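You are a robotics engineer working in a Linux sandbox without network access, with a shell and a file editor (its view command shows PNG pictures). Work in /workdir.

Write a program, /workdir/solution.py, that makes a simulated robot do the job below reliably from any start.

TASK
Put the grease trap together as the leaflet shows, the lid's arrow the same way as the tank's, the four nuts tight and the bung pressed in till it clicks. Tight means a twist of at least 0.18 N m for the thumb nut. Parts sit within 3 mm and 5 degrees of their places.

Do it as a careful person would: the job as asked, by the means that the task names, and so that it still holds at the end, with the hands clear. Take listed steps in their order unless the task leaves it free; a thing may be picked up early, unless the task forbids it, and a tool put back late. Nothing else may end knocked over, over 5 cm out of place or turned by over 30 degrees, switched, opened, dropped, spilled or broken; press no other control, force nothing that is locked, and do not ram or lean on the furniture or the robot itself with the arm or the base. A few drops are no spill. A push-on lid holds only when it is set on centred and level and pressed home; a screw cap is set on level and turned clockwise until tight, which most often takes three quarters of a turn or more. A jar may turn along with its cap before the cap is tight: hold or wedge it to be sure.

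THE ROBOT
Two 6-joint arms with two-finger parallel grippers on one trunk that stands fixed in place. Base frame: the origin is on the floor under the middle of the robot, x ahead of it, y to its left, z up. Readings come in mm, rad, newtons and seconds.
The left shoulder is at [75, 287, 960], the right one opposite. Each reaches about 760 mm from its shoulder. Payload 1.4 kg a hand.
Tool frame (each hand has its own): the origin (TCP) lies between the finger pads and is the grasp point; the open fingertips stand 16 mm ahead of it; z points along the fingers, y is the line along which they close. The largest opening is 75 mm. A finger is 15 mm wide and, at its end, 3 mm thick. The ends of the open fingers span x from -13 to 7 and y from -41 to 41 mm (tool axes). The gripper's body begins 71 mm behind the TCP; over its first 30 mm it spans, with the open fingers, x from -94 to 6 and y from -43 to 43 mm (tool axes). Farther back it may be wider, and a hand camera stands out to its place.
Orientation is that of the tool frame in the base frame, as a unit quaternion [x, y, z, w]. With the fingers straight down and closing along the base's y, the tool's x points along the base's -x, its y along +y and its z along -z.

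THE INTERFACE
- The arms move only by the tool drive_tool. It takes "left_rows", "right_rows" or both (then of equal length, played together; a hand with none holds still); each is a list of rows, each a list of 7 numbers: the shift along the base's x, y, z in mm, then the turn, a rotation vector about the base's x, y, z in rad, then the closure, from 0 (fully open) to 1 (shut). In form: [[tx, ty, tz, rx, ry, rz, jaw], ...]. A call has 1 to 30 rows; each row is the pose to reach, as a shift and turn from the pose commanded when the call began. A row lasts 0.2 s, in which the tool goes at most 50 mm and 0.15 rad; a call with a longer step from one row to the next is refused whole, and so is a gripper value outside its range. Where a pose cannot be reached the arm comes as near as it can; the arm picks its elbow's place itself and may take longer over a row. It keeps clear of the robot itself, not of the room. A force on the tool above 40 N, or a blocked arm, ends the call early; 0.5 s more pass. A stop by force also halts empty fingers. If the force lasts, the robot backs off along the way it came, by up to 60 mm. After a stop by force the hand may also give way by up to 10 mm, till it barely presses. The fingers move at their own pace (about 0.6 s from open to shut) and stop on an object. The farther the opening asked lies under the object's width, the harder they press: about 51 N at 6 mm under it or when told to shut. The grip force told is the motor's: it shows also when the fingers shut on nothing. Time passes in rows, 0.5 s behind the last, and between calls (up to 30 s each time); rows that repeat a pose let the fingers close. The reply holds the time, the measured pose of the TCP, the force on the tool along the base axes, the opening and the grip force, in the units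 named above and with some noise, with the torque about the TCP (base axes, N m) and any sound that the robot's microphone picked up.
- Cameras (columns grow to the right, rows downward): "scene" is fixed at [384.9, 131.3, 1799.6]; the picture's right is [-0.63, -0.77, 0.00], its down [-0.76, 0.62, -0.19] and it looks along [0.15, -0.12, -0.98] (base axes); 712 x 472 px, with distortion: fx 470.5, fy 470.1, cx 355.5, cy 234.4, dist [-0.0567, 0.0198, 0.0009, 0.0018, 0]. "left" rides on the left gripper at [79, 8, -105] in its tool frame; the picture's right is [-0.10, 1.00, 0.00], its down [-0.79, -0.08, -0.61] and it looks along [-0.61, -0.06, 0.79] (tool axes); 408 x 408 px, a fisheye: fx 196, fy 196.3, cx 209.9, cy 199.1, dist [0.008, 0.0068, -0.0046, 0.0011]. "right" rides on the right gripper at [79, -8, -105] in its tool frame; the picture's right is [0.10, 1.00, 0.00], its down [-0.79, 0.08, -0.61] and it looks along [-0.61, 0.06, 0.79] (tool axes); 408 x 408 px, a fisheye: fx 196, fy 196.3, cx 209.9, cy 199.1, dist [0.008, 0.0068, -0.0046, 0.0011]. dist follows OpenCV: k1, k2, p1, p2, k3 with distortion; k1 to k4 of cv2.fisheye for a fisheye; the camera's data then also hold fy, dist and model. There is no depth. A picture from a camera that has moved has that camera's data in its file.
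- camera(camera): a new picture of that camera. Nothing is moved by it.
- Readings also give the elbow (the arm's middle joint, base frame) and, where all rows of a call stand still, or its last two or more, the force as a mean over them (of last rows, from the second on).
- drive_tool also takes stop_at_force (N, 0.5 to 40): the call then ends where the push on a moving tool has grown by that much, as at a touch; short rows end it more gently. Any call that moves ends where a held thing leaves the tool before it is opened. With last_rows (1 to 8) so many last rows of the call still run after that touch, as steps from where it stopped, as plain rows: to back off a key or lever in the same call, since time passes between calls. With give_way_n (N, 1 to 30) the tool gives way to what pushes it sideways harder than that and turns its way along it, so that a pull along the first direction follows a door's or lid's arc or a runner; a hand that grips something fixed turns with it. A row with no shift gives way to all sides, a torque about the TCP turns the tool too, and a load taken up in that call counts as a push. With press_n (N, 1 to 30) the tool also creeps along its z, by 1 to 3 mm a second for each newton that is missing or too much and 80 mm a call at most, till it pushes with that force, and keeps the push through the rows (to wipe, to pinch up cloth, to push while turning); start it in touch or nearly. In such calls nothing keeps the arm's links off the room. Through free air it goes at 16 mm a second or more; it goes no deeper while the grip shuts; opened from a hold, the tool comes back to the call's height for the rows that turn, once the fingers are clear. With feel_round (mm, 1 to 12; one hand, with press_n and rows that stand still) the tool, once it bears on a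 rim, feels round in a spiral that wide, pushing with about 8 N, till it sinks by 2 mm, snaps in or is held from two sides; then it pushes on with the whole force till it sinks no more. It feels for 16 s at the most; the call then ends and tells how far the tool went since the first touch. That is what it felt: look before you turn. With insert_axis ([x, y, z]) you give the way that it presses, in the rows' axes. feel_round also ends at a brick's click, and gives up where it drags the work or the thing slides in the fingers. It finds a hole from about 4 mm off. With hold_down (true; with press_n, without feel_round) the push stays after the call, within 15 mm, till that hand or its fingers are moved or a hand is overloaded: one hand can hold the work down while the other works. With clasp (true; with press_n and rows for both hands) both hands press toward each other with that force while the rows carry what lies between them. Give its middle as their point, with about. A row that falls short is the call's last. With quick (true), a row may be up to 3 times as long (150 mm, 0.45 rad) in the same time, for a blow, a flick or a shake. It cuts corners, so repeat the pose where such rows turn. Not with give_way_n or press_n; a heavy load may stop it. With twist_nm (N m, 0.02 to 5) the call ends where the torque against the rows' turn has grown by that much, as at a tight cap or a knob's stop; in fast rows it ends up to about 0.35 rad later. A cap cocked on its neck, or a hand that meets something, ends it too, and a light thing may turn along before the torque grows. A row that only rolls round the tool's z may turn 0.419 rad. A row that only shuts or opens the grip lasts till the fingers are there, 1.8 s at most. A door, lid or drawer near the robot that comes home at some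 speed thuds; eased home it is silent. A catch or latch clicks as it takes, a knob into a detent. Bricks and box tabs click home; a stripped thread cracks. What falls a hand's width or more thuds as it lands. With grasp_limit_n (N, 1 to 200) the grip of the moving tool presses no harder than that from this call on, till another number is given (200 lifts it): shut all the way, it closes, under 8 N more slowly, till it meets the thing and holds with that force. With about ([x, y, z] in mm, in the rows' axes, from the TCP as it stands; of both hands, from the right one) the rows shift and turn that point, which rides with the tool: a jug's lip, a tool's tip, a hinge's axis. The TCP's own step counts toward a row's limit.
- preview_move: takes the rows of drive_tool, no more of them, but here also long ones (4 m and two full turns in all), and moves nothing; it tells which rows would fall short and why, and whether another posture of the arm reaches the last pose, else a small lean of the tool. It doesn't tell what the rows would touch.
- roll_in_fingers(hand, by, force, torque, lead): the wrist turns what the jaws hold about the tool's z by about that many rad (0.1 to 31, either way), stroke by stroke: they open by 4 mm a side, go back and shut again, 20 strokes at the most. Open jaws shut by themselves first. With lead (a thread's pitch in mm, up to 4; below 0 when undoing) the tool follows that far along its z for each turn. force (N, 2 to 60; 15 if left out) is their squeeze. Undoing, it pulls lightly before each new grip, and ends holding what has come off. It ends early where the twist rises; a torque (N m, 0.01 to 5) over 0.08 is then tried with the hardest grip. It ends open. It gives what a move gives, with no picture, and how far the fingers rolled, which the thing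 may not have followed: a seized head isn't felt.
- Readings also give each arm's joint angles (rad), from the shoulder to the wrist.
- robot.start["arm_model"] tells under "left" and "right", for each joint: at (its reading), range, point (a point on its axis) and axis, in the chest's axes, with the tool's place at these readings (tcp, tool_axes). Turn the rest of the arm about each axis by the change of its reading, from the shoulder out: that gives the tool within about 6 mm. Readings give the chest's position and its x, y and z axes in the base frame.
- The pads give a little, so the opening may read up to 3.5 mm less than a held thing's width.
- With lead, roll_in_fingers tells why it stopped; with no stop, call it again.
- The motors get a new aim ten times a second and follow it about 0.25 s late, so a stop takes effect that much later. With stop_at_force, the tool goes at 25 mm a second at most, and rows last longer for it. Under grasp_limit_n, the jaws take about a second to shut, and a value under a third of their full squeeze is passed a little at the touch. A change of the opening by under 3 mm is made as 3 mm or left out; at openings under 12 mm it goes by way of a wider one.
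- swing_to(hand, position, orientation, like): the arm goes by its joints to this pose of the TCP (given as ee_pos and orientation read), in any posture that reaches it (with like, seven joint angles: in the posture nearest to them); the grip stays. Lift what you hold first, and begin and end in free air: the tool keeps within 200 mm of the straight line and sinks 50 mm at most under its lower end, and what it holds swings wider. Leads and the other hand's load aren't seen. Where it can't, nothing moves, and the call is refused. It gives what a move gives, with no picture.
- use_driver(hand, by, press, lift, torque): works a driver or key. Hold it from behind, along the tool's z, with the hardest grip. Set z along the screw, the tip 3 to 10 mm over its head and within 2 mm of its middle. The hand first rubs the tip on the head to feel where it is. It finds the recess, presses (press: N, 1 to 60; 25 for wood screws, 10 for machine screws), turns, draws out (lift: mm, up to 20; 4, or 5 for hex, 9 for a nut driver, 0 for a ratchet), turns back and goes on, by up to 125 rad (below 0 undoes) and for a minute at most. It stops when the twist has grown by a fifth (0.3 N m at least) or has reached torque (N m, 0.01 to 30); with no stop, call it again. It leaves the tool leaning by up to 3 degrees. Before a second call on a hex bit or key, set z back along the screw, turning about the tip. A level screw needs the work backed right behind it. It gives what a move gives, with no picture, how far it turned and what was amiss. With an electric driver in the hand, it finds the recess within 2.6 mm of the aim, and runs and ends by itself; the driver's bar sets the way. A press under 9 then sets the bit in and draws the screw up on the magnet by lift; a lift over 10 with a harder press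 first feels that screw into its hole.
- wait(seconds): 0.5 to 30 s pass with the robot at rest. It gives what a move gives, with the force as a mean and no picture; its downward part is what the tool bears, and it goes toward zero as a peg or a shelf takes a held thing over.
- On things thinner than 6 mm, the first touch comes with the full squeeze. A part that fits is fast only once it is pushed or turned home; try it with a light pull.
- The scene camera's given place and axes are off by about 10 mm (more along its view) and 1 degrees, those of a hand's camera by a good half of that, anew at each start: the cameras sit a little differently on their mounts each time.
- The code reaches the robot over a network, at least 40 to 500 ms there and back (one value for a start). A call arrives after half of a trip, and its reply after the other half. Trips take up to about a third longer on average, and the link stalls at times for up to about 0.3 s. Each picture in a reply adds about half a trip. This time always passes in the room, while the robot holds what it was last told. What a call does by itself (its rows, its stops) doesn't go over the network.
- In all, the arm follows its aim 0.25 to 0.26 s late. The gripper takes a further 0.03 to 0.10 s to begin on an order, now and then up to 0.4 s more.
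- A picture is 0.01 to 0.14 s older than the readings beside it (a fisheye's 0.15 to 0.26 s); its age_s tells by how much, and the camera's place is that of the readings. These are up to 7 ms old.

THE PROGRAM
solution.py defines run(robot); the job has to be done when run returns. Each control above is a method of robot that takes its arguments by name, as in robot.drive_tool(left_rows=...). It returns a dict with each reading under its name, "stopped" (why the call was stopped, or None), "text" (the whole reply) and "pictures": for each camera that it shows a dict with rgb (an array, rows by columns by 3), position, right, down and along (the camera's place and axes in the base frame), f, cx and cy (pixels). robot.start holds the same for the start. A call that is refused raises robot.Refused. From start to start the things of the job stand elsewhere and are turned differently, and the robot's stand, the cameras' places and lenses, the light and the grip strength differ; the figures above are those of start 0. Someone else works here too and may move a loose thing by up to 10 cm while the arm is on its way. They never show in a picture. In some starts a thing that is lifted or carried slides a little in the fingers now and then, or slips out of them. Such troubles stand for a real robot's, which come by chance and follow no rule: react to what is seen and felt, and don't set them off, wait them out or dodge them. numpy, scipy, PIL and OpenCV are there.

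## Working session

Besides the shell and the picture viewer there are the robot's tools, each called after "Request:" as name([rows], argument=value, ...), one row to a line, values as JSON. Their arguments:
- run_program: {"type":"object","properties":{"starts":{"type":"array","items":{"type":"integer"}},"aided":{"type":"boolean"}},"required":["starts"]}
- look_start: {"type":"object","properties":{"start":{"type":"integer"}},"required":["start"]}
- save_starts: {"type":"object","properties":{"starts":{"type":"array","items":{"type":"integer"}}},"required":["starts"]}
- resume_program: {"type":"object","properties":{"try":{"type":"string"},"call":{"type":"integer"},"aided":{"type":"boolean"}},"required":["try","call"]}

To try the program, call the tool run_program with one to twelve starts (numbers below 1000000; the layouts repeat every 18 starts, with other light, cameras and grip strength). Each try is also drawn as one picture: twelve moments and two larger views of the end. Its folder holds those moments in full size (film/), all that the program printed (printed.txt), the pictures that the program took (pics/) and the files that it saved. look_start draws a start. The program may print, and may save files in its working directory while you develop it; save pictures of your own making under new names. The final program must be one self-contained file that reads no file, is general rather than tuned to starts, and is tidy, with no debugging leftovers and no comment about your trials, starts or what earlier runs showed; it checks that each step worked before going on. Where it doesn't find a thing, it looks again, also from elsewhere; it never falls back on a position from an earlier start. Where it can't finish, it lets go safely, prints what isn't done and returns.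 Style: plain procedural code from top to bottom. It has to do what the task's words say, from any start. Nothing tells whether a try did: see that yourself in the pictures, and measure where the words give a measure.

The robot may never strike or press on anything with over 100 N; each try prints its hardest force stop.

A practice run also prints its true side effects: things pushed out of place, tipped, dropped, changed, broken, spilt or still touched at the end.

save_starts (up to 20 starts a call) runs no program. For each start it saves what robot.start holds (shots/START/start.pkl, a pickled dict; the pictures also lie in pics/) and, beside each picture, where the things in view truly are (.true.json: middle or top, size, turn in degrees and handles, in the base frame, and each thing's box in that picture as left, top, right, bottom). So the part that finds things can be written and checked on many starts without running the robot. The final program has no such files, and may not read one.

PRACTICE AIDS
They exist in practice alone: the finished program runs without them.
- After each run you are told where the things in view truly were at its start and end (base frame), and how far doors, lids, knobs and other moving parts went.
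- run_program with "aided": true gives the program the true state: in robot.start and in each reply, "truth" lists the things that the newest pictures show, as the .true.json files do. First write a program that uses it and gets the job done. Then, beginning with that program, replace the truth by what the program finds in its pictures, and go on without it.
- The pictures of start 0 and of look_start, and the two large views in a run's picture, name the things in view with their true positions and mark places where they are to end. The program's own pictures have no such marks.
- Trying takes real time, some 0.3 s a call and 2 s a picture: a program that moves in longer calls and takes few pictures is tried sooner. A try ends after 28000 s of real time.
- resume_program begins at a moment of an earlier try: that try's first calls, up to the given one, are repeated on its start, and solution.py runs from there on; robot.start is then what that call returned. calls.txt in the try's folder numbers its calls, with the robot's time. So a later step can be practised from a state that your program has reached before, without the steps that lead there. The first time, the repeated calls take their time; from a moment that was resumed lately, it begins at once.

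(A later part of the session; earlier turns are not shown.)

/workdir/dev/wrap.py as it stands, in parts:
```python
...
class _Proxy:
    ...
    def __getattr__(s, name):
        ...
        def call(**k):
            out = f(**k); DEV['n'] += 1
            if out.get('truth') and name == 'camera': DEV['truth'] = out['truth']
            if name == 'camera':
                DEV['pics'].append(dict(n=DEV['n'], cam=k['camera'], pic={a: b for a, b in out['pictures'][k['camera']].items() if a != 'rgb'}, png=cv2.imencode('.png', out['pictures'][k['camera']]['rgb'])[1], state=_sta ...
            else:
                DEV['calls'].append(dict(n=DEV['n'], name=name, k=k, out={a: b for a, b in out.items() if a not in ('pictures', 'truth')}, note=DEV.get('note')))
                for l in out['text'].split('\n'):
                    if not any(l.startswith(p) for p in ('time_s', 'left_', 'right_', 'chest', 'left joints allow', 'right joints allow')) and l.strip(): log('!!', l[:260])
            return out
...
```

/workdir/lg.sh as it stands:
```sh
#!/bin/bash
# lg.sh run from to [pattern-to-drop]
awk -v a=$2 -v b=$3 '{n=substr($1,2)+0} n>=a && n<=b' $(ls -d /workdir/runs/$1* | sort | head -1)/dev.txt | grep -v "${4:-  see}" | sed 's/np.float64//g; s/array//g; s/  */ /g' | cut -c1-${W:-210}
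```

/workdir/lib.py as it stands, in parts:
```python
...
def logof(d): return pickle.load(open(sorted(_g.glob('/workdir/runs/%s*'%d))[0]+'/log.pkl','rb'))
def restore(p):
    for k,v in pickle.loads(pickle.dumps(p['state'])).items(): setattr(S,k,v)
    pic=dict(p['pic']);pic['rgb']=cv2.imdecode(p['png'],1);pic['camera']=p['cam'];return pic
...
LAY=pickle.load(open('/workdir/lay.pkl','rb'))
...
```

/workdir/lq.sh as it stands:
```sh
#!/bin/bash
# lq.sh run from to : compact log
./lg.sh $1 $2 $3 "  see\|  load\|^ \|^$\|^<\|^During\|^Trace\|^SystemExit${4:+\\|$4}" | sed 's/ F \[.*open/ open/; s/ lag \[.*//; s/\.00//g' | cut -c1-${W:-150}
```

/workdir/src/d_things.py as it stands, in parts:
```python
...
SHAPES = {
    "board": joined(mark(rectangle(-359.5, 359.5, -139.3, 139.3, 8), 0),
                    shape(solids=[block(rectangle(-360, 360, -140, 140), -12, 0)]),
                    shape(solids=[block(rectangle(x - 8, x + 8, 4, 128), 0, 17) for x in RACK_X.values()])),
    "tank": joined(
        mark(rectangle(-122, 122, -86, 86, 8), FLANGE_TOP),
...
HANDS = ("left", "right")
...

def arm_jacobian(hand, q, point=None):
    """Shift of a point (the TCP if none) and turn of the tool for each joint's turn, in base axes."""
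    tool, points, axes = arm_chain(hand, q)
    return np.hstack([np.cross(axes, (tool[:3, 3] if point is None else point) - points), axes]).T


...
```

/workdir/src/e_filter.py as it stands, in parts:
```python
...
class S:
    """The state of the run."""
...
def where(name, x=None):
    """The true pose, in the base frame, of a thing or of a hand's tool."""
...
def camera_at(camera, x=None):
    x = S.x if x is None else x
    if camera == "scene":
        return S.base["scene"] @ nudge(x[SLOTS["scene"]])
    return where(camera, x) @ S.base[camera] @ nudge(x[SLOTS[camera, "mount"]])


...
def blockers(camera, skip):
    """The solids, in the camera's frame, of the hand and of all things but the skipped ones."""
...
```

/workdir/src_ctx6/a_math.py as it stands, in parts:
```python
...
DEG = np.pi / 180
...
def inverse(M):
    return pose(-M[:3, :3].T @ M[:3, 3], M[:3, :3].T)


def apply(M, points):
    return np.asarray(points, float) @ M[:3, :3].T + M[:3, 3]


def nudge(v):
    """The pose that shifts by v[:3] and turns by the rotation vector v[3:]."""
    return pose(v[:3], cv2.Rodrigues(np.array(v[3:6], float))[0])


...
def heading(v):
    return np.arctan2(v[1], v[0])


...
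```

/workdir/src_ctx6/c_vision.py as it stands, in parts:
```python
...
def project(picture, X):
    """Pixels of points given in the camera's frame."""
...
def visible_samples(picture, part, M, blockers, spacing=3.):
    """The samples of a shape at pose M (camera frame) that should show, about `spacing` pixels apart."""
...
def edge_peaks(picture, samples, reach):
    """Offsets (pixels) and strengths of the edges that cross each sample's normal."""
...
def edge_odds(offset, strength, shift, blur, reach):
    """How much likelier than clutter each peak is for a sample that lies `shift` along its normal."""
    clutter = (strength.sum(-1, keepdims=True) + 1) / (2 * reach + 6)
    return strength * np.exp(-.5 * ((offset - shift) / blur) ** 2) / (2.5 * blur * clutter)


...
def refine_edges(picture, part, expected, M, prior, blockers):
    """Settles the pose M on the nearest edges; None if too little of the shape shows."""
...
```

Request:
run_program(starts=[6,1], aided=true)

```text
start 6: the program ran to its end; ended at 868 s after 554 calls; force stops 0; side effects: gt tank is still touched; gt lid is still touched; picture: runs/035_start6/film.png
truly, at the start (base frame, mm): grease trap tank middle [584.0, -67.0, 818.0], turned -95.0 degrees; perforated screen middle [583.0, -358.0, 797.0], turned -95.0 degrees; arched baffle middle [592.0, -258.0, 798.0], turned -95.0 degrees; low weir middle [588.0, -308.0, 788.0], turned -95.0 degrees; crumb strainer middle [449.0, -271.0, 798.0], turned -5.0 degrees; outlet pipe middle [440.0, -381.0, 792.0], turned -95.0 degrees; trap lid middle [564.0, 198.0, 768.0], turned -5.0 degrees; thumb nut middle [448.0, 70.0, 761.0], turned -95.0 degrees; thumb nut middle [443.0, 10.0, 761.0], turned -95.0 degrees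; thumb nut middle [438.0, -50.0, 761.0], turned -95.0 degrees; thumb nut middle [433.0, -109.0, 761.0], turned -95.0 degrees; inspection bung middle [428.0, -169.0, 765.0], turned -95.0 degrees; white parts board middle [542.0, -63.0, 754.0], turned -95.0 degrees
truly, at the end (base frame, mm): grease trap tank middle [576.0, -49.0, 818.0], turned -89.0 degrees; outlet pipe middle [578.0, -133.0, 810.0], turned -135.0 degrees; trap lid middle [576.0, -49.0, 881.0], turned -89.0 degrees; thumb nut middle [449.0, 70.0, 761.0], turned -95.0 degrees; thumb nut middle [444.0, 10.0, 761.0], turned -95.0 degrees; thumb nut middle [439.0, -50.0, 761.0], turned -95.0 degrees; thumb nut middle [648.0, 60.0, 881.0], turned -67.0 degrees; inspection bung middle [428.0, -169.0, 765.0], turned -95.0 degrees; white parts board middle [543.0, -64.0, 754.0], turned -95.0 degrees; tart middle [666.0, 383.0, 754.0], turned 147.0 degrees; grease trap leaflet middle [879.0, -91.0, 873.0], turned -105.0 degrees; tart middle [750.0, 383.0, 754.0], turned -99.0 degrees
sliding the tank's left end back: the left arm was stopped: stopped in row 2 (left hand): the arm was blocked; the commanded pose is now the measured one
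sliding the tank's left end back: the left arm was stopped: stopped in row 2 (left hand): the arm was blocked; the commanded pose is now the measured one
sliding the tank's left end back: the left arm was stopped: stopped in row 2 (left hand): the arm was blocked; the commanded pose is now the measured one
EXC SystemExit()

start 1: the program ran to its end; ended at 744 s after 449 calls; force stops 0; side effects: none; picture: runs/035_start1/film.png
truly, at the start (base frame, mm): grease trap tank middle [463.0, 373.0, 818.0], turned -46.0 degrees; perforated screen middle [682.0, 182.0, 797.0], turned -46.0 degrees; arched baffle middle [613.0, 254.0, 798.0], turned -46.0 degrees; low weir middle [648.0, 218.0, 788.0], turned -46.0 degrees; crumb strainer middle [529.0, 137.0, 798.0], turned 44.0 degrees; outlet pipe middle [606.0, 59.0, 792.0], turned -46.0 degrees; trap lid middle [250.0, 531.0, 768.0], turned 44.0 degrees; thumb nut middle [270.0, 360.0, 761.0], turned -46.0 degrees; thumb nut middle [312.0, 317.0, 761.0], turned -46.0 degrees; thumb nut middle [354.0, 274.0, 761.0], turned -46.0 degrees; thumb nut middle [396.0, 231.0, 761.0], turned -46.0 degrees; inspection bung middle [438.0, 188.0, 765.0], turned -46.0 degrees; white parts board middle [433.0, 344.0, 754.0], turned -46.0 degrees; grease trap leaflet middle [604.0, 667.0, 873.0], turned -30.0 degrees; tart middle [200.0, 741.0, 754.0], turned -168.0 degrees
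truly, at the end (base frame, mm): grease trap tank middle [463.0, 373.0, 818.0], turned -46.0 degrees; arched baffle middle [469.0, 365.0, 816.0], turned -46.0 degrees; low weir middle [501.0, 333.0, 806.0], turned -46.0 degrees; outlet pipe middle [522.0, 312.0, 810.0], turned -60.0 degrees; trap lid middle [463.0, 374.0, 881.0], turned -46.0 degrees; thumb nut middle [270.0, 360.0, 761.0], turned -46.0 degrees; thumb nut middle [312.0, 317.0, 761.0], turned -46.0 degrees; thumb nut middle [591.0, 347.0, 886.0], turned -16.0 degrees; thumb nut middle [441.0, 502.0, 880.0], turned -55.0 degrees; inspection bung middle [438.0, 188.0, 765.0], turned -46.0 degrees; white parts board middle [433.0, 344.0, 754.0], turned -46.0 degrees; grease trap leaflet middle [604.0, 667.0, 873.0], turned -30.0 degrees
strainer: the strainer does not sit in its place
pipe: the pipe does not go onto its spigot
far right nut: the nut is not on its stud
EXC SystemExit()
```

```bash
cd /workdir && grep -h "==\|TROUBLE\|left True\|left False\|left None" runs/035_start6/dev.txt | cut -c1-120; ./lq.sh 035_start6 300 560 "closing in\|truth\|depths\|plan" | tail -60
```

```text
[0]   see left left True [-0.8  3.7  6.7 -0.4 -0.4  0. ]
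[0] == done finding the kit t=0 real=4
[3]   see left left True 120 0.86 [-0.1  0.  -0.  -0.1 -0.2 -0. ]
[7]   see left left True 120 0.84 [0.1 0.1 0.1 0.1 0.1 0.1]
[50] == done bringing the tank within reach t=68 real=48
[70] == round screen t=112 real=77
[74] == took screen t=118 real=80
[110] left True [0.6 1.1 0.3]
[110] == done screen t=174 real=111
[122] == round baffle t=196 real=126
[126] == took baffle t=202 real=130
[147] left True [0.2 1.  0.2]
[147] == done baffle t=241 real=155
[158] == round weir t=263 real=171
[162] == took weir t=269 real=175
[184] left True [0.2 0.6 0. ]
[184] == done weir t=308 real=199
[193] == round strainer t=323 real=205
[197] == took strainer t=329 real=209
[236] left True [2.3 0.6 0.4]
[236] == done strainer t=380 real=237
[248] == round pipe t=400 real=248
[252] == took pipe t=407 real=252
[270] left True [0.9 1.4 0.3]
[270] == done pipe t=432 real=270
[286] == round lid t=457 real=282
[290] == took lid t=463 real=286
[311] left True [ 0.3 -0.5  0.3]
[311] == done lid t=507 real=316
[321]   see left left True 119 0.88 [-0.  -0.  -0.2 -0.  -0.   0. ]
[323]   see left left True 121 0.89 [ 0.  -0.  -0.1  0.  -0.   0. ]
[323] == round nut 4 t=534 real=334
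[327] == took nut 4 t=540 real=338
[347]   see left left True 118 0.82 [-0. -0.  0. -0. -0. -0.]
[347] left True [ 1.5 -5.4  0.9]
[347] == nut placed 0 t=571 real=360
[349]   see left left True 119 0.88 [ 0.  0. -0.  0. -0. -0.]
[353]   see left left True 119 0.87 [-0.  0.  0. -0. -0.  0.]
[357]   see left left True 119 0.88 [-0.  0. -0.  0. -0.  0.]
[434] == done far left nut t=726 real=448
[473] TROUBLE sliding the tank's left end back the left arm was stopped: stopped in row 2 (left hand): the arm was block
[473] == trouble sliding the tank's left end back t=772 real=496
[515] TROUBLE sliding the tank's left end back the left arm was stopped: stopped in row 2 (left hand): the arm was block
[515] == trouble sliding the tank's left end back t=822 real=536
[554] TROUBLE sliding the tank's left end back the left arm was stopped: stopped in row 2 (left hand): the arm was block
[554] == trouble sliding the tank's left end back t=868 real=578
    if DEV.get('stop')==label or DEV['nt']>=DEV.get('troubles',99): raise SystemExit
[500] stud open 5.60 grip 50
[501] !! stops so far: 1
[502] drag 6.50 [ 1.4 2.6 -0. ] -0.80 [ 22.7 -13.4 -0. ] [-20.4 31.7 -0.3] tilt [0.2 0.4] [[575.0, -49.0, 818.0], -89.0, 0] open 5.60 grip 50.10
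[503] !! stops so far: 1
[504] drag 8 [-0.2 -0.6 -0. ] 0.24 [ 22.3 -15.6 -0. ] [-19.5 31.4 -0.4] tilt [0.2 0.4] [[575.0, -49.0, 818.0], -89.0, 0] open 5.60 grip 50.30
[505] !! stops so far: 1
[506] drag 9.50 [-0.2 -0.9 -0. ] 0.51 [ 22.5 -14.9 -0. ] [-18.3 31.3 -0.3] tilt [0.2 0.4] [[575.0, -49.0, 818.0], -89.0, 0] open 5.60 grip 50.10
[507] !! stops so far: 1
[508] drag 11 [0.1 0.2 0. ] -0.08 [ 22.6 -13.9 -0. ] [-18.6 31.4 -0.2] tilt [0.2 0.3] [[575.0, -49.0, 818.0], -89.0, 0] open 5.60 grip 50
[509] !! stops so far: 1
[510] drag 12.50 [-0.5 -0.8 -0. ] 0.12 [ 22.5 -14.1 -0. ] [-17.9 31. -0.3] tilt [0.3 0.3] [[575.0, -49.0, 818.0], -89.0, 0] open 5.60 grip 50.10
[511] !! stops so far: 1
[512] drag 14 [ 0.3 -0. -0. ] 0.47 [ 22.9 -13.3 -0. ] [-17.9 31.5 -0.4] tilt [0.4 0.3] [[575.0, -49.0, 818.0], -89.0, 0] open 5.60 grip 50.10
[513] !! stops so far: 1
[514] drag 15.50 [1.9 2.5 0. ] 0.19 [ 22.4 -13.3 -0. ] [-20.1 32.8 -0.4] tilt [0.3 0.3] [[575.0, -49.0, 818.0], -89.0, 0] open 5.20 grip 49.90
[515] !! stops so far: 2
[515] !! stopped in row 2 (left hand): the arm was blocked; the commanded pose is now the measured one
[515] TROUBLE sliding the tank's left end back the left arm was stopped: stopped in row 2 (left hand): the arm was blocked; the commanded pose is now 
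[515] == trouble sliding the tank's left end back t=822 real=536
[516] !! stops so far: 2
[517] !! stops so far: 2
[518] !! stops so far: 2
[520] !! stops so far: 2
[522] !! stops so far: 2
[523] !! stops so far: 2
[525] !! stops so far: 2
[526] !! stops so far: 2
[527] !! stops so far: 2
[528] !! stops so far: 2
[530] !! stops so far: 2
[531] !! stops so far: 2
[532] !! stops so far: 2
[533] !! stops so far: 2
[535] !! stops so far: 2
[536] !! stops so far: 2
[537] !! stops so far: 2
[538] !! stops so far: 2
[538] closed in [-5.4 0. 0.5 0.1 -1.6 -0. ]
[539] !! stops so far: 2
[539] stud open 5.60 grip 49.50
[540] !! stops so far: 2
[541] drag 6.50 [ 0.8 0.8 -0. ] -0.14 [ 21.6 -13.8 -0. ] [-19. 32.1 -0.5] tilt [0.3 0.4] [[575.0, -49.0, 818.0], -89.0, 0] open 5.60 grip 50.20
[542] !! stops so far: 2
[543] drag 8 [-0.3 -0.4 0. ] -0.03 [ 21.1 -14.8 -0. ] [-18.8 32. -0.4] tilt [0.3 0.4] [[576.0, -49.0, 818.0], -89.0, 0] open 5.60 grip 49.70
[544] !! stops so far: 2
[545] drag 9.50 [ 0.1 -0.1 -0. ] 0.04 [ 21.4 -14.4 -0. ] [-18.7 32.1 -0.4] tilt [0.4 0.3] [[576.0, -49.0, 818.0], -89.0, 0] open 5.60 grip 49.90
[546] !! stops so far: 2
[547] drag 11 [ 0.4 0.4 -0. ] 0.03 [ 21.4 -14.3 -0. ] [-19.1 32.2 -0.5] tilt [0.3 0.4] [[576.0, -49.0, 818.0], -89.0, 0] open 5.60 grip 50.50
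[548] !! stops so far: 2
[549] drag 12.50 [ 0.3 0.7 -0. ] -0.22 [ 21.1 -14.7 -0. ] [-19.9 32.3 -0.6] tilt [0.3 0.4] [[576.0, -49.0, 818.0], -89.0, 0] open 5.60 grip 49.90
[550] !! stops so far: 2
[551] drag 14 [ 0.2 0.1 -0. ] 0.08 [ 20.9 -15.4 -0. ] [-19.9 32.5 -0.7] tilt [0.4 0.4] [[576.0, -49.0, 818.0], -89.0, 0] open 5.60 grip 49.90
[552] !! stops so far: 2
[553] drag 15.50 [0.4 0.3 0. ] 0.14 [ 20.8 -15.4 -0. ] [-20.1 32.8 -0.7] tilt [0.4 0.4] [[576.0, -49.0, 818.0], -89.0, 0] open 5.60 grip 49.80
[554] !! stops so far: 3
[554] !! stopped in row 2 (left hand): the arm was blocked; the commanded pose is now the measured one
[554] TROUBLE sliding the tank's left end back the left arm was stopped: stopped in row 2 (left hand): the arm was blocked; the commanded pose is now 
[554] == trouble sliding the tank's left end back t=868 real=578
[554] EXC Traceback (most recent call last):
[554] end real=579
```

```bash
cd /workdir && grep -h "==\|TROUBLE\|left True\|left False\|left None" runs/035_start1/dev.txt | cut -c1-120
```

```text
[0]   see left left True [-3.4 -7.5  2.4  0.3 -0.4  0.2]
[0] == done finding the kit t=0 real=3
[0] == done bringing the tank within reach t=0 real=3
[2]   see left left True 123 0.86 [ 0.1 -0.  -0.3 -0.1 -0.2 -0.2]
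[4]   see left left True 122 0.80 [0.1 0.  0.3 0.2 0.  0. ]
[14] == round screen t=31 real=23
[19] == took screen t=38 real=27
[43] left True [0.  1.  0.3]
[43] == done screen t=78 real=50
[49] == round baffle t=93 real=61
[53] == took baffle t=98 real=64
[72] left True [0.2 0.7 0.3]
[72] == done baffle t=133 real=85
[83] == round weir t=153 real=99
[87] == took weir t=159 real=103
[120] left True [0.4 0.8 1.1]
[120] == done weir t=208 real=131
[129]   see left left True 122 0.88 [-0.   0.  -0.2  0.1 -0.2  0.1]
[129] == round strainer t=220 real=138
[133] == took strainer t=225 real=142
[160]   see left left True 121 0.79 [-0.  0. -0. -0. -0.  0.]
[160] left True [3.  2.5 0.8]
[162]   see left left True 122 0.89 [-0.  -0.  -0.1 -0.1 -0.1 -0.1]
[162] left True [2.7 1.3 0.5]
[162] TROUBLE strainer the strainer does not sit in its place
[162] == trouble strainer t=262 real=162
[176] == round strainer t=281 real=171
[180] == took strainer t=287 real=176
[208] left True [0.7 2.5 0.6]
[208] == done strainer t=320 real=196
[215]   see left left True 91 0.82 [ 0. -0. -0.  0.  0.  0.]
[219]   see left left True 91 0.83 [ 0.  0. -0.  0.  0.  0.]
[219] == round pipe t=338 real=208
[223] == took pipe t=344 real=211
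[260] TROUBLE pipe the pipe does not go onto its spigot
[260] == trouble pipe t=402 real=257
[282]   see left left True 91 0.78 [-0. -0.  0.  0. -0.  0.]
[282] left True [3.1 1.8 0.9]
[282] == done pipe t=427 real=277
[293] == round lid t=445 real=286
[297] == took lid t=451 real=290
[317] left True [ 1.1 -0.5  0.6]
[317] == done lid t=496 real=324
[325] == round nut 4 t=514 real=339
[329] == took nut 4 t=520 real=342
[341] left True [ 0.9 -7.   0.4]
[341] == nut placed 0 t=540 real=357
[417] == done far left nut t=691 real=442
[417] == done sliding the tank's left end back t=691 real=442
[424] == round nut 3 t=706 real=452
[428] == took nut 3 t=711 real=455
[443] left True [ 2.1 -5.7  0.5]
[443] == nut placed 1 t=734 real=470
[449] TROUBLE far right nut the nut is not on its stud
[449] == trouble far right nut t=744 real=474
    if DEV.get('stop')==label or DEV['nt']>=DEV.get('troubles',99): raise SystemExit
```

```bash
cd /workdir && sed -i "s/('time_s', 'left_'/('stops so far', 'time_s', 'left_'/" dev/wrap.py && ./lq.sh 035_start6 1 50 "closing in\|truth" | cut -c1-130;  ./lq.sh 035_start6 434 473 "closing in\|truth\|stops so" | cut -c1-130
```

```text
[5] crept 2.21
[18] closed in [-0.7 -0.1 -1. 0.2 -0.3 0.1]
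[19] stud open 5.20 grip 50.20
[21] drag 6.50 [-1.2 -0.9 0. ] 0.21 [-68.5 -15.6 0. ] [-0.3 41.9 0.2] tilt [-0.1 -0. ] [[584.0, -67.0, 818.0], -95.0, 0] open 5.20
[23] drag 8 [-0.1 -0.4 0. ] 0.41 [-68.3 -15.4 0. ] [ 0.1 41.8 0.3] tilt [0.1 0. ] [[584.0, -67.0, 818.0], -95.0, 0] open 5.20 grip
[25] drag 8 [-6.7 -0.8 0. ] 6.13 [-68.1 -14.5 0. ] [-0.8 38.8 0.4] tilt [-0.1 -0. ] [[581.0, -66.0, 818.0], -93.0, 0] open 5.20 gr
[27] drag 8 [-2.8 -0.6 0. ] 3.03 [-61.9 -14.2 0. ] [-1.3 37.8 0.4] tilt [-0. -0.1] [[580.0, -65.0, 818.0], -92.0, 0] open 5.20 gri
[29] drag 8 [-3.9 -0.7 -0. ] 3.80 [-58.9 -13.5 0. ] [-2.1 35.9 0.4] tilt [-0.1 -0.1] [[578.0, -65.0, 818.0], -91.0, 0] open 5.20 g
[31] drag 8 [-3. -0.8 0. ] 2.73 [-55.1 -13.2 0. ] [-2.3 34.8 0.3] tilt [-0.1 -0. ] [[577.0, -64.0, 818.0], -90.0, 0] open 5.20 gri
[33] drag 8 [-4.3 -0.8 -0. ] 4 [-52.5 -12.4 0. ] [-3. 33. 0.4] tilt [-0.1 -0.1] [[575.0, -64.0, 818.0], -89.0, 0] open 5.20 grip 5
[35] drag 8 [-5.2 -1.4 0. ] 4.99 [-48.5 -11.7 0. ] [-3.4 30.6 0.5] tilt [-0.1 -0.1] [[572.0, -63.0, 818.0], -88.0, 0] open 5.20 gr
[37] drag 8 [-3.7 -0.7 -0. ] 3.54 [-43.7 -10.4 0. ] [-4.2 28.8 0.5] tilt [-0.1 -0.1] [[570.0, -62.0, 818.0], -87.0, 0] open 5.20 g
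[39] drag 9.50 [-2.2 -0.4 0. ] 1.91 [-40.2 -9.8 0. ] [-4.4 27.9 0.6] tilt [-0.1 -0.1] [[569.0, -62.0, 818.0], -86.0, 0] open 5.20 
[41] drag 9.50 [-9.1 -3.1 0. ] 9.25 [-38.4 -9.2 0. ] [-5.1 23.6 0.5] tilt [ 0.2 -0. ] [[565.0, -60.0, 818.0], -83.0, 0] open 5.20 
[43] drag 9.50 [-11.7 -3.5 -0. ] 11.31 [-29.7 -5.8 0. ] [-6.8 17.9 0.4] tilt [0.1 0. ] [[559.0, -59.0, 818.0], -80.0, 0] open 5.60
[45] drag 9.50 [-9.5 -3.5 0. ] 9.10 [-18.8 -2.7 0. ] [-7.6 13.3 0.3] tilt [0. 0.] [[554.0, -57.0, 818.0], -77.0, 0] open 5.60 grip
[47] drag 9.50 [-6. -2.5 0. ] 4.57 [-10.1 0.5 0. ] [-8. 10.4 0.4] tilt [0. 0.1] [[551.0, -56.0, 818.0], -76.0, 0] open 5.20 grip 5
[50] far 0 587.27
[50] == done bringing the tank within reach t=68 real=48
[50] plan screen 25.42 right lean 0.0 [ 0. 0. 69.] 36 take reach/room 101 14.10 short 0 leave reach/room [66, 29] 13.60
[434] == done far left nut t=726 real=448
[451] closed in [-0.5 0.4 -1.5 -0. -0.4 -0.1]
[452] stud open 5.20 grip 50.60
[454] drag 6.50 [-0.2 1.2 -0. ] 0.42 [68.9 15.1 -0. ] [-9.7 8.4 0.1] tilt [0.1 0.4] [[551.0, -56.0, 818.0], -75.0, 0] open 5.20 gr
[456] drag 8 [-0.3 0.1 -0. ] -0.14 [68.7 13.9 -0. ] [-9.5 7.9 0.1] tilt [0.1 0.5] [[551.0, -56.0, 818.0], -75.0, 0] open 5.60 grip
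[458] drag 9.50 [-0. 0.1 0. ] 0.11 [68.9 13.9 -0. ] [-9.5 7.9 0.4] tilt [0.1 0.5] [[551.0, -56.0, 818.0], -75.0, 0] open 5.60 grip
[460] drag 11 [-0.2 0.3 -0. ] -0.14 [68.8 13.8 -0. ] [-9.9 7.9 0.1] tilt [0.2 0.5] [[551.0, -56.0, 818.0], -76.0, 0] open 5.60 gri
[462] drag 12.50 [0.1 0.5 0. ] 0.33 [68.9 13.6 -0. ] [-10.3 8. 0.1] tilt [0.1 0.6] [[551.0, -56.0, 818.0], -76.0, 0] open 5.60 gri
[464] drag 11.50 [22.4 14.6 0. ] 24.57 [68.7 13.2 -0. ] [-14.3 19.8 0.3] tilt [0.1 0.4] [[563.0, -52.0, 818.0], -82.0, 0] open 5.6
[466] drag 11.50 [ 3.5 3. -0. ] 3.01 [46.4 -0.9 -0. ] [-15.9 21.1 0.2] tilt [0.2 0.3] [[564.0, -51.0, 818.0], -83.0, 0] open 5.20 
[468] drag 13 [ 2. 1. -0.] 1.54 [43.3 -4. -0. ] [-16.2 21.9 -0. ] tilt [0.2 0.3] [[565.0, -51.0, 818.0], -84.0, 0] open 5.20 grip 
[470] drag 12 [18.7 8.9 -0. ] 17.22 [41.7 -5. -0. ] [-18.6 31.2 -0.2] tilt [0.2 0.3] [[574.0, -49.0, 818.0], -89.0, 0] open 5.60 g
[472] drag 13.50 [ 0.8 -0. 0. ] -0.19 [ 23.3 -13.9 -0. ] [-18.8 30.9 -0.1] tilt [0.2 0.3] [[575.0, -49.0, 818.0], -89.0, 0] open 5
[473] !! stopped in row 2 (left hand): the arm was blocked; the commanded pose is now the measured one
[473] TROUBLE sliding the tank's left end back the left arm was stopped: stopped in row 2 (left hand): the arm was blocked; the co
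[473] == trouble sliding the tank's left end back t=772 real=496
```

```bash
cd /workdir && ./lq.sh 035_start6 197 236 "closing in" | cut -c1-130; ./lq.sh 035_start1 133 282 "closing in" | cut -c1-130
```

```text
[197] truth strainer [ 190.2 -154.6 32. ] yaw 71 tilt 0 | belief [ 187.7 -155.5 32.9] yaw 160.3 tilt 0.5
[197] == took strainer t=329 real=209
[201] truth strainer [-73.2 -8.5 129. ] yaw 1 tilt 2 | belief [-73.5 -5.6 130.2] yaw 90.0 tilt 1.2
[203] truth strainer [-71.8 -6.8 117. ] yaw 1 tilt 1 | belief [-72.6 -4.2 117.4] yaw 90.1 tilt 1.0
[208] truth strainer [-72. -3.7 121. ] yaw 1 tilt 1 | belief [-72. -1.4 121.9] yaw 90.0 tilt 0.3
[211] truth strainer [-72.8 -2.5 121. ] yaw 1 tilt 0 | belief [-72.8 0.4 121.5] yaw 89.8 tilt 0.1
[213] truth strainer [-72.3 -4.7 66. ] yaw 1 tilt 1 | belief [-72.7 -1.8 66.4] yaw 90.0 tilt 0.3
[215] truth strainer [-72.3 -4.7 43. ] yaw 1 tilt 1 | belief [-73.2 -2. 44. ] yaw 90.1 tilt 0.2
[220] truth strainer [-73.7 -2.2 46. ] yaw 1 tilt 0 | belief [-74. 0.4 46.4] yaw 90.0 tilt 0.2
[225] crept 1.76
[227] truth strainer [-74.2 -0. 47. ] yaw 1 tilt 0 | belief [-74.3 2.3 47.2] yaw 90.1 tilt 0.2
[232] truth strainer [-71.1 -3.9 44. ] yaw 0 tilt 1 | belief [-72.1 -1.4 44.5] yaw 89.8 tilt 0.7
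[232] 28 open 57 grip 49.30
[236] truth strainer [-71.3 -4.9 18. ] yaw 1 tilt 0 | belief [-72.3 -2.2 18.6] yaw 90.3 tilt 0.4
[236] left True [2.3 0.6 0.4]
[236] == done strainer t=380 real=237
[236] plan pipe 3.32 right lean 0.0 [-0. 0. 72.] 50 take reach/room 72 16 short 0 leave reach/room [91, 55] 2.80
[133] truth strainer [ 210. -119.4 26. ] yaw 90 tilt 2 | belief [ 209.4 -119.4 25.8] yaw 1.0 tilt 1.8
[133] == took strainer t=225 real=142
[136] SLID
[136] truth strainer [-72.8 -2. 136. ] yaw 180 tilt 1 | belief [-72.7 -1.7 138.1] yaw 89.8 tilt 0.5
[138] truth strainer [-73.5 -2.7 119. ] yaw 180 tilt 1 | belief [-72.9 -1.8 120.5] yaw 89.9 tilt 0.4
[142] truth strainer [-73.5 -1.3 119. ] yaw 180 tilt 0 | belief [-74. -0.3 121.4] yaw 90.0 tilt 0.1
[144] truth strainer [-74.2 -3.4 69. ] yaw 180 tilt 1 | belief [-74.5 -1.7 70.4] yaw 89.9 tilt 0.5
[146] truth strainer [-74.2 -3.4 42. ] yaw 180 tilt 1 | belief [-74.2 -1.3 43.2] yaw 90.3 tilt 0.7
[151] truth strainer [-73.5 -2.7 43. ] yaw 180 tilt 1 | belief [-74.2 -1. 44.2] yaw 89.9 tilt 0.2
[156] truth strainer [-73.5 -2.7 45. ] yaw 180 tilt 0 | belief [-73.5 -0.3 45.8] yaw 89.9 tilt 0.1
[156] 28 open 57.30 grip 51.80
[160] truth strainer [-74.2 -3.4 18. ] yaw 180 tilt 0 | belief [-74.6 -3. 20.5] yaw 89.3 tilt 0.8
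[160] left True [3. 2.5 0.8]
[162] truth strainer [-74.2 -3.4 18. ] yaw 180 tilt 0 | belief [-74. -2.1 19.3] yaw 90.1 tilt 0.5
[162] left True [2.7 1.3 0.5]
[162] TROUBLE strainer the strainer does not sit in its place
[162] == trouble strainer t=262 real=162
[164] plan strainer 16.32 left lean 0.0 [ 0. 0. 83.] 5 take reach/room 109 12.10 short 0 leave reach/room [107, 29] 11.50
[169] truth strainer [-74.2 -3.4 18. ] yaw 180 tilt 0 | belief [-74.8 -2.9 19.8] yaw 90.0 tilt 0.4
[176] closed in [ 0.9 -0.7 -0.2 0.1 0.1 -0.1]
[176] == round strainer t=281 real=171
[177] shut open 11.60 grip 52
[178] lifted 0 23 [-0. 0. 3. 0.4 0.3 -0. ] open 11.60 grip 51.90
[180] truth strainer [-74.9 -4.1 50. ] yaw 180 tilt 0 | belief [-74.9 -4.1 50.9] yaw 90.2 tilt 1.3
[180] == took strainer t=287 real=176
[183] SLID
[183] truth strainer [-72.1 0.2 137. ] yaw 180 tilt 1 | belief [-69.1 -0.5 132.1] yaw 90.4 tilt 0.5
[185] truth strainer [-74.9 -1.3 125. ] yaw 179 tilt 2 | belief [-71.8 -1.3 120.4] yaw 89.8 tilt 0.5
[188] SLID
[188] truth strainer [-77.1 0.8 128. ] yaw 180 tilt 2 | belief [-77.4 0.6 123.1] yaw 90.0 tilt 4.7
[193] SLID
[193] truth strainer [-72.9 0.8 127. ] yaw 180 tilt 3 | belief [-68.7 0.4 122.1] yaw 90.0 tilt 4.3
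[197] SLID
[197] truth strainer [-76.4 0.1 125. ] yaw 179 tilt 1 | belief [-73.8 -0.6 120.4] yaw 89.9 tilt 0.3
[199] SLID
[199] truth strainer [-74.9 -1.3 76. ] yaw 180 tilt 1 | belief [-73.7 -1.6 71.9] yaw 90.1 tilt 1.6
[201] truth strainer [-74.2 -2. 20. ] yaw 180 tilt 1 | belief [-73.6 -1.8 15.9] yaw 90.1 tilt 0.2
[204] truth strainer [-73.6 0.1 22. ] yaw 180 tilt 1 | belief [-72.6 0.5 17.5] yaw 90.2 tilt 0.1
[204] 0 open 11.50 grip 51.90
[208] truth strainer [-72.9 0.8 18. ] yaw 179 tilt 0 | belief [-73.1 0.6 20.5] yaw 88.2 tilt 0.6
[208] left True [0.7 2.5 0.6]
[208] == done strainer t=320 real=196
[208] plan pipe 14.88 left lean 0.0 [ 0. 0. 60.] 35 take reach/room 27 16 short 0 leave reach/room [121, 79] 5.80
[213] truth pipe [ 325.9 -116. 0. ] yaw 0 tilt 0 | belief [ 325.9 -117. 0.9] yaw -0.1 tilt 0.2
[219] closed in [1.6 0. 0.7 0.1 0.4 0.2]
[219] == round pipe t=338 real=208
[220] shut open 26.30 grip 52
[221] lifted 0 21.60 [ 3. 1.5 3.2 0. 0.4 -0. ] open 26.30 grip 51.90
[223] truth pipe [ 318.9 -118.9 28. ] yaw 0 tilt 1 | belief [ 318.7 -119.9 29.8] yaw 14.6 tilt 1.8
[223] == took pipe t=344 real=211
[226] truth pipe [ 82. 1.4 135. ] yaw -14 tilt 1 | belief [ 83. 0.9 135.9] yaw 0.3 tilt 0.2
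[228] SLID
[228] truth pipe [82. 0. 61.] yaw -15 tilt 1 | belief [79.8 -0.2 62.6] yaw -0.2 tilt 0.9
[230] truth pipe [84.8 1.5 43. ] yaw -14 tilt 1 | belief [82.6 0.7 43.7] yaw 0.3 tilt 0.4
[235] truth pipe [87.7 0.1 42. ] yaw -15 tilt 2 | belief [84.9 -0.1 43.6] yaw 0.0 tilt 0.1
[240] truth pipe [85.6 -0.6 42. ] yaw -15 tilt 2 | belief [83.7 -0.6 43.4] yaw 0.1 tilt 0.2
[245] truth pipe [84.9 -1.3 42. ] yaw -15 tilt 2 | belief [82.9 -1.7 43.4] yaw 0.1 tilt 0.4
[251] truth pipe [87.7 1.5 40. ] yaw -14 tilt 2 | belief [85.8 1.9 41.3] yaw 0.3 tilt 0.6
[253] truth pipe [87.7 1.5 41. ] yaw -15 tilt 2 | belief [86.2 1.6 41.6] yaw 0.0 tilt 1.0
[255] truth pipe [88.4 2.2 40. ] yaw -14 tilt 2 | belief [86.4 1.8 41.6] yaw 0.3 tilt 1.0
[257] SLID
[257] truth pipe [88.4 2.2 40. ] yaw -15 tilt 2 | belief [85. 2.3 41.6] yaw 0.2 tilt 0.5
[259] truth pipe [89.8 3.7 41. ] yaw -14 tilt 3 | belief [86.2 3. 41.9] yaw 0.3 tilt 1.1
[260] TROUBLE pipe the pipe does not go onto its spigot
[260] == trouble pipe t=402 real=257
[264] SLID
[264] truth pipe [ 89.1 1.6 139. ] yaw -15 tilt 2 | belief [ 89.6 1.3 139.7] yaw 0.1 tilt 1.4
[266] SLID
[266] truth pipe [82.8 -0.7 62. ] yaw -15 tilt 1 | belief [80.2 -0.5 63.5] yaw -0.1 tilt 1.1
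[268] truth pipe [84.2 -0.7 43. ] yaw -14 tilt 1 | belief [81.8 -0.3 43.8] yaw 0.4 tilt 0.4
[272] truth pipe [86.3 0.1 42. ] yaw -14 tilt 2 | belief [83.9 0.4 43.2] yaw 0.3 tilt 0.2
[274] crept 2.99
[276] truth pipe [83.5 0. 32. ] yaw -14 tilt 2 | belief [81.2 0. 32.8] yaw 0.4 tilt 0.2
[279] truth pipe [83.5 0. 18. ] yaw -14 tilt 1 | belief [80.9 0. 19.2] yaw 0.3 tilt 0.6
[282] truth pipe [84.9 0.1 18. ] yaw -14 tilt 0 | belief [81.5 -0.2 19.8] yaw 0.3 tilt 0.9
[282] left True [3.1 1.8 0.9]
[282] == done pipe t=427 real=277
[282] far 0 424.55
[282] plan lid 17.87 left lean 0.0 [ 0. 0. 16.] 0 take reach/room 175 10.10 short 0 leave reach/room [57, 34] 13.30
```

```bash
cd /workdir && cat > s27.py <<'E'
from lib import *
import sys
np.set_printoptions(precision=1,suppress=True)
HH = dict(tank=66, screen=45, baffle=46, weir=36, strainer=46, pipe=40, lid=16, bung=12.5, nut=9)
run=sys.argv[1];n=int(run.split('start')[1]);L=logof(run);K=LAY[n];print(K[:3,3],heading(K[:3,0])/DEG)
print({t['name']:t['size'] for t in L['pics'][0]['truth']})
out={}
for p,nx in zip(L['pics'],L['pics'][1:]):
    if not p['truth']: continue
    restore(p);S.x=nx['state']['x'].copy()
    for name in S.parent:
        if S.parent[name]!=nx['state']['parent'][name] or not np.allclose(S.base[name],nx['state']['base'][name]): continue
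        if S.parent[name] in HANDS or S.parent[name]=='tank' and any(f['name']==name for f in p['fits']):
            key=name.split()[0];b=apply(inverse(where('tank'))@where(name),(0,0,HH[key]))
            c=[apply(inverse(K),t['centre']) for t in p['truth'] if key in t['name']]
            if c:
                t=min(c,key=lambda t:np.linalg.norm(t-b))
                out.setdefault((key,S.parent[name] in HANDS,abs(b[:2]/(125,80)).max()<1),[]).append(b-t)
for k,v in out.items(): print(k,len(v),np.mean(v,0),np.std(v,0))
E
python3 s27.py 035_start1; python3 s27.py 034_start1 | tail -8
```

```text
[463. 373. 752.] -46.0
{'grease trap tank': [264.0, 172.0, 132.0], 'perforated screen': [3.0, 122.0, 90.0], 'arched baffle': [3.0, 122.0, 92.0], 'low weir': [3.0, 122.0, 72.0], 'crumb strainer': [58.0, 116.0, 92.0], 'outlet pipe': [28.0, 28.0, 80.0], 'trap lid': [244.0, 172.0, 32.0], 'thumb nut': [28.0, 28.0, 18.0], 'inspection bung': [30.0, 30.0, 24.0], 'white parts board': [720.0, 280.0, 28.0]}
('screen', True, np.False_) 1 [ 0.9 -0.2  2. ] [0. 0. 0.]
('screen', True, np.True_) 6 [0.2 2.5 1.9] [0.2 0.7 0.6]
('screen', False, np.True_) 1 [ 0.3 -1.   1. ] [0. 0. 0.]
('baffle', True, np.False_) 1 [1.  1.1 0.9] [0. 0. 0.]
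('baffle', True, np.True_) 5 [0.8 3.1 1.2] [0.2 0.1 0.2]
('baffle', False, np.True_) 1 [0.5 1.4 0.7] [0. 0. 0.]
('weir', True, np.False_) 1 [-0.1  1.8  2.2] [0. 0. 0.]
('weir', True, np.True_) 7 [0.2 3.3 2.5] [0.5 0.7 2. ]
('weir', False, np.True_) 1 [0.2 0.4 0.8] [0. 0. 0.]
('strainer', True, np.False_) 1 [-0.9  0.1 -0.9] [0. 0. 0.]
('strainer', True, np.True_) 16 [ 0.8  0.4 -1.2] [1.5 0.9 3. ]
('strainer', False, np.True_) 6 [-0.1  1.   1.4] [0.6 1.2 0.7]
('pipe', True, np.False_) 1 [ 0.3 -0.7  2.3] [0. 0. 0.]
('pipe', True, np.True_) 19 [-1.9 -0.2  1.3] [1.3 0.4 0.7]
('pipe', False, np.True_) 1 [-3.3 -0.3  1.8] [0. 0. 0.]
('lid', True, np.False_) 1 [1.3 1.  1.7] [0. 0. 0.]
('lid', True, np.True_) 6 [-0.8 -0.4  1.9] [1.1 0.6 0.4]
('lid', False, np.True_) 32 [-0.5  0.4  1. ] [0.3 0.7 0.3]
('nut', True, np.False_) 2 [ 0.2  1.6 -0.8] [2.2 0.8 0.6]
('nut', True, np.True_) 8 [-0.1 -0.   0.2] [0.7 1.1 1. ]
('nut', False, np.True_) 21 [-0.6  1.   0.5] [0.3 0.7 0.4]
[463. 373. 752.] -46.0
{'grease trap tank': [264.0, 172.0, 132.0], 'perforated screen': [3.0, 122.0, 90.0], 'arched baffle': [3.0, 122.0, 92.0], 'low weir': [3.0, 122.0, 72.0], 'crumb strainer': [58.0, 116.0, 92.0], 'outlet pipe': [28.0, 28.0, 80.0], 'trap lid': [244.0, 172.0, 32.0], 'thumb nut': [28.0, 28.0, 18.0], 'inspection bung': [30.0, 30.0, 24.0], 'white parts board': [720.0, 280.0, 28.0]}Traceback (most recent call last):
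  File "/workdir/s27.py", line 14, in <module>
    key=name.split()[0];b=apply(inverse(where('tank'))@where(name),(0,0,HH[key]))
                                                       ~~~~~^^^^^^
  File "/workdir/src/e_filter.py", line 97, in where
    return local_pose(name, x) if parent is None else where(parent, x) @ local_pose(name, x)
                                                      ~~~~~^^^^^^^^^^^
  File "/workdir/src/e_filter.py", line 94, in where
    q = S.q[name] + joint_error(name, S.q[name], x, S.lag[name])
                                                    ^^^^^
AttributeError: type object 'S' has no attribute 'lag'
```

```bash
cd /workdir && cat > s28.py <<'E'
from lib import *
import sys
np.set_printoptions(precision=2,suppress=True)
E=SHAPES['tank']['edges'];x,y,z=E[:,:3].T;sx,sy=np.sign(x),np.sign(y);O=np.zeros(len(E))
def F(m,dx=0,dy=0,dz=0): return np.c_[dx+O,dy+O,dz+O]*m[:,None]
dst=np.hypot(abs(x)-108,abs(y)-74);stud=(dst<3.2)&(z>=114)
fl=(z==114)&((abs(x)>113)|(abs(y)>78))&~stud;op=(z==114)&(abs(x)<107.1)&(abs(y)<62.1)
lab=(E[:,16]==.5);body=(abs(x)<109.6)&(abs(y)<64.6)&((abs(x)>109.4)|(abs(y)>64.4))&~lab&((z==14)|(abs(y)>64.4))
spig=(np.hypot(x-84,y)<10.5);inl=(x<-109.4)&(abs(y)<21)&(z<110)&(z>60);out=(x>109.4)&(abs(y)<21)&(z<62)&(z>15)
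P={'fl x':F(fl,sx),'fl y near':F(fl&(y<0),0,sy),'fl y far':F(fl&(y>0),0,sy),'fl z':F(fl,0,0,1),'op x':F(op,sx),'op y near':F(op&(y<0),0,sy),'op y far':F(op&(y>0),0,sy),
 'lab x':F(lab,sx),'lab dx':F(lab,1),'lab y':F(lab,0,-1),'lab lo':F(lab&(z<73),0,0,1),'lab hi':F(lab&(z>73),0,0,1),'body x':F(body,sx),'body y':F(body,0,sy),'body z':F(body&(z==14),0,0,1),
 'stud x':F(stud,sx),'stud y':F(stud,0,sy),'stud top':F(stud&(z==132),0,0,1),'stud r':F(stud,(abs(x)-108)*sx/2.9,(abs(y)-74)*sy/2.9),
 'spig x':F(spig,1),'spig y':F(spig,0,1),'spig r':F(spig,(x-84)/10.3,y/10.3),'spig z':F(spig,0,0,1),'inl z':F(inl,0,0,1),'inl x':F(inl&(x<-131),-1),'inl r':F(inl,0,y/19.8,(z-84)/19.8)}
names=list(P);A=np.zeros((len(P),)*2);b=np.zeros(len(P));recs=[]
for run in sys.argv[1:]:
  L=logof(run)
  for p in L['pics']:
    f=[f for f in p['fits'] if f['name']=='tank' and f.get('match',0)>.72 and f['count']>200]
    if not f or p['cam']=='scene': continue
    pic=restore(p)
    if not hasattr(S,'lag') or 'lag' not in p['state']: continue
    M=f[0]['pose'];bl=blockers(p['cam'],('tank',))
    fit=refine_edges(pic,SHAPES['tank'],M,M,np.diag(1/np.square([3,3,3,.02,.02,.02])),bl);M=fit['pose'];s=visible_samples(pic,SHAPES['tank'],M,bl)
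    off,st=edge_peaks(pic,s,5);odds=edge_odds(off,st,0,.9,5);m=odds.sum(1)/(.4+odds.sum(1));r=(odds*off).sum(1)/(odds.sum(1)+1e-9)
    X=E[s['ids'],:3];D=np.stack([((project(pic,apply(M,X+.01*P[k][s['ids']]))-s['uv'])*s['normal']).sum(1)*100 for k in names],1)
    J=s['jacobian'];w=m*s['weight'];G=np.linalg.solve((J.T*w)@J+1e-6*np.eye(6),(J.T*w));Dp=D-J@(G@D);rp=r-J@(G@r)
    A+=(Dp.T*w)@Dp;b+=(Dp.T*w)@rp;recs.append((run,p['n'],M,G@D,G@r))
prior=np.array([1/.15**2 if k in('stud x','stud y') else 1/1.5**2 for k in names])*20
d=np.linalg.solve(A+np.diag(prior),b);sd=np.sqrt(np.diag(np.linalg.inv(A+np.diag(prior))))
print(len(recs));print('; '.join('%s %.2f(%.2f)'%(k,v,s) for k,v,s in zip(names,d,sd)))
for run,n,M,GD,Gr in recs[::len(recs)//14]:
    c=inverse(M)[:3,3];c2=inverse(M@nudge(Gr-GD@d))[:3,3];print(run,n,c.round(),c2-c)
E
python3 s28.py 035_start1 035_start6
```

```text
192
fl x -0.06(0.04); fl y near 0.04(0.04); fl y far -0.07(0.07); fl z -0.02(0.02); op x -0.19(0.04); op y near 0.01(0.04); op y far -0.52(0.06); lab x -0.11(0.04); lab dx 0.14(0.05); lab y 0.78(0.05); lab lo 0.88(0.06); lab hi 0.63(0.04); body x -0.36(0.03); body y -0.45(0.04); body z -1.16(0.07); stud x -0.05(0.03); stud y 0.02(0.03); stud top 0.06(0.04); stud r -0.12(0.01); spig x -0.18(0.12); spig y -0.14(0.18); spig r -0.12(0.08); spig z 0.28(0.23); inl z -0.38(0.06); inl x -0.49(0.05); inl r 0.01(0.03)
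035_start1 2 [-124. -201.  358.] [-0.05  0.18 -0.42]
035_start1 55 [  -2. -144.  250.] [ 0.03  0.07 -0.18]
035_start1 99 [  41. -158.  212.] [ 0.1   0.09 -0.03]
035_start1 160 [-157. -131.  272.] [-0.08  0.04 -0.64]
035_start1 201 [-164.   15.  215.] [ 0.    0.18 -0.34]
035_start1 259 [-44.  15. 145.] [-0.22 -0.77 -0.03]
035_start6 9 [-169. -191.  253.] [ 0.18 -0.1   0.21]
035_start6 39 [-168. -182.  203.] [ 0.25 -0.01  0.1 ]
035_start6 94 [ -29. -148.  224.] [0.14 0.09 0.07]
035_start6 143 [  14. -132.  146.] [ 0.17  0.01 -0.03]
035_start6 200 [ -68. -145.  248.] [-0.09  0.3   0.19]
035_start6 257 [ -15. -106.  145.] [ 1.2  -0.33  0.3 ]
035_start6 448 [-207. -150.  203.] [0.73 0.54 0.04]
035_start6 479 [-182. -180.  223.] [0.56 0.2  0.1 ]
035_start6 524 [-174. -173.  202.] [0.46 0.19 0.23]
```

```bash
cd /workdir && cat > s29.py <<'E'
from lib import *
import sys
np.set_printoptions(precision=1,suppress=True)
HH = dict(tank=66, screen=45, baffle=46, weir=36, strainer=46, pipe=40, lid=16, bung=12.5, nut=9)
run=sys.argv[1];n=int(run.split('start')[1]);L=logof(run);K=LAY[n];name=sys.argv[2];key=name.split()[0];a,b=map(int,sys.argv[3:5])
wide=np.diag(1/np.square([3,3,3,.03,.03,.03]))
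for p,nx in zip(L['pics'],L['pics'][1:]):
    if not a<=p['n']<=b: continue
    pic=restore(p);S.x=nx['state']['x'].copy();cam=inverse(camera_at(p['cam']))
    Mt,Mn=cam@where('tank'),cam@where(name)
    ft=refine_edges(pic,SHAPES['tank'],Mt,Mt,wide,blockers(p['cam'],('tank',)));fn=refine_edges(pic,SHAPES[name],Mn,Mn,wide,blockers(p['cam'],(name,)))
    c=(0,0,HH[key]);t=[apply(inverse(K),t['centre']) for t in p['truth'] if key in t['name']]
    if not t or not fn: continue
    bel=apply(inverse(Mt)@Mn,c);t=min(t,key=lambda t:np.linalg.norm(t-bel))
    print(p['n'],t,'belief',bel-t,'own tank fit',apply(inverse(ft['pose'])@Mn,c)-t,'both',apply(inverse(ft['pose'])@fn['pose'],c)-t,fn['count'],'cam',inverse(Mt)[:3,3].round(),'in cam',apply(fn['pose'],c))
E
python3 s29.py 035_start1 strainer 125 162;python3 s29.py 035_start1 baffle 49 72; python3 s29.py 035_start1 pipe 219 240
```

```text
126 [ 215.6 -116.5   46. ] belief [-0.3 -0.9 -0. ] own tank fit [-1.  -2.1 -0.6] both [-1.3 -1.7 -0.7] 239 cam [ 100. -106.  199.] in cam [ -6.3 -50.  185. ]
129 [ 215.6 -116.5   46. ] belief [-1.2 -0.7  0.3] own tank fit [-1.8 -1.2  0.5] both [-0.7 -1.  -0.1] 286 cam [ 108. -106.  174.] in cam [ -7.7 -34.9 164.1]
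133 [ 210.  -119.4   72. ] belief [-0.9  0.1 -0.9] own tank fit [-1.8 -4.8  1.6] both [-1.7 -4.5  2.1] 280 cam [ 104. -106.  200.] in cam [ -7.8 -32.6 162.6]
135 [-72.8  -2.  182. ] belief [-0.2 -0.   0.4] own tank fit [-0.6  0.1 -1.4] both [-0.5  0.1  0.6] 284 cam [ -85. -109.  310.] in cam [ -8.  -31.5 161.6]
136 [-72.8  -2.  182. ] belief [0.2 0.5 2.1] own tank fit [-0.7  0.3  0.5] both [-0.6  0.1  0.6] 285 cam [ -85. -108.  309.] in cam [ -8.  -31.5 161.5]
138 [-73.5  -2.7 165. ] belief [0.6 0.9 1.5] own tank fit [0.1 0.9 0.7] both [0.3 0.9 0.6] 285 cam [ -85. -108.  292.] in cam [ -8.1 -31.6 161.8]
142 [-73.5  -1.3 165. ] belief [-0.4  1.2  2.6] own tank fit [-1.1  1.1  1.4] both [-0.9  1.   1.4] 285 cam [ -86. -107.  292.] in cam [ -8.2 -31.6 161.7]
144 [-74.2  -3.4 115. ] belief [-0.3  1.8  1.6] own tank fit [-0.5  1.8  0.7] both [-0.4  2.4  0.3] 253 cam [ -87. -108.  242.] in cam [ -8.  -31.5 162.5]
146 [-74.2  -3.4  88. ] belief [0.  2.1 1.3] own tank fit [-0.1  2.5  0.4] both [-0.7 -0.   0.6] 240 cam [ -86. -107.  215.] in cam [ -7.6 -32.9 159.6]
151 [-73.5  -2.7  89. ] belief [-0.7  1.8  1.2] own tank fit [-0.6  1.9  0.6] both [-1.3 -1.9  1.7] 237 cam [ -87. -108.  215.] in cam [ -7.6 -33.  158.1]
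156 [-73.5  -2.7  91. ] belief [-0.1  2.  -2.3] own tank fit [-0.2  2.  -3.4] both [-1.  -0.5 -0.6] 242 cam [ -86. -107.  217.] in cam [ -7.5 -34.2 160. ]
160 [-74.2  -3.4  64. ] belief [ 1.2  3.4 -0. ] own tank fit [ 1.2  2.9 -0.3] both [-0.1 -0.3  3.2] 103 cam [-157. -130.  273.] in cam [-24.4 -89.7 237.6]
162 [-74.2  -3.4  64. ] belief [0.2 1.4 1.3] own tank fit [0.  1.7 0.7] both [-0.3  0.8  1.4] 141 cam [ -53. -110.  273.] in cam [  82.5 -142.2  166.1]
49 [189.8  25.2  46. ] belief [ 0.3 -1.9  0.2] own tank fit [ 0.5 -3.   2.6] both [0.9 2.  2.6] 120 cam [ 175. -108.  119.] in cam [ -8.5 -29.7 152.8]
53 [193.4  23.2  82. ] belief [1.  1.1 0.9] own tank fit [0.2 0.4 1.3] both [ 3.8  4.  -3.8] 137 cam [ 178. -110.  155.] in cam [-12.5 -34.2 155.4]
55 [  9.3  -3.4 194. ] belief [0.9 3.  1.2] own tank fit [0.6 3.  1.3] both [0.3 3.4 0.3] 138 cam [  -2. -144.  250.] in cam [ -8.6 -31.4 150.9]
56 [  9.3  -3.4 194. ] belief [0.9 3.1 1.2] own tank fit [0.7 3.  1.1] both [0.3 3.4 0.2] 136 cam [  -2. -144.  250.] in cam [ -8.6 -31.4 150.9]
58 [  9.3  -3.4 173. ] belief [0.9 3.1 1.2] own tank fit [1.1 3.  1.3] both [ 3.6  5.5 -1.9] 136 cam [  -2. -144.  229.] in cam [-11.6 -33.1 153.5]
60 [ 10.   -4.1 172. ] belief [0.5 2.9 1.5] own tank fit [0.8 3.  1.5] both [ 3.3  5.9 -1.8] 138 cam [  -2. -144.  228.] in cam [-11.5 -33.  153.8]
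66 [  9.9  -1.2 131. ] belief [0.9 3.2 0.9] own tank fit [1.2 3.1 1. ] both [ 3.4  7.8 -0.9] 97 cam [  -2. -133.  205.] in cam [-10.9 -30.8 155.4]
72 [ 9.9 -1.2 64. ] belief [0.5 1.4 0.7] own tank fit [1.  1.7 0.2] both [0.9 1.6 0.2] 52 cam [ -93. -117.  273.] in cam [-18.  -91.9 242.8]Traceback (most recent call last):
  File "/workdir/s29.py", line 15, in <module>
    print(p['n'],t,'belief',bel-t,'own tank fit',apply(inverse(ft['pose'])@Mn,c)-t,'both',apply(inverse(ft['pose'])@fn['pose'],c)-t,fn['count'],'cam',inverse(Mt)[:3,3].round(),'in cam',apply(fn['pose'],c))
                                                               ~~^^^^^^^^
TypeError: 'NoneType' object is not subscriptable
```

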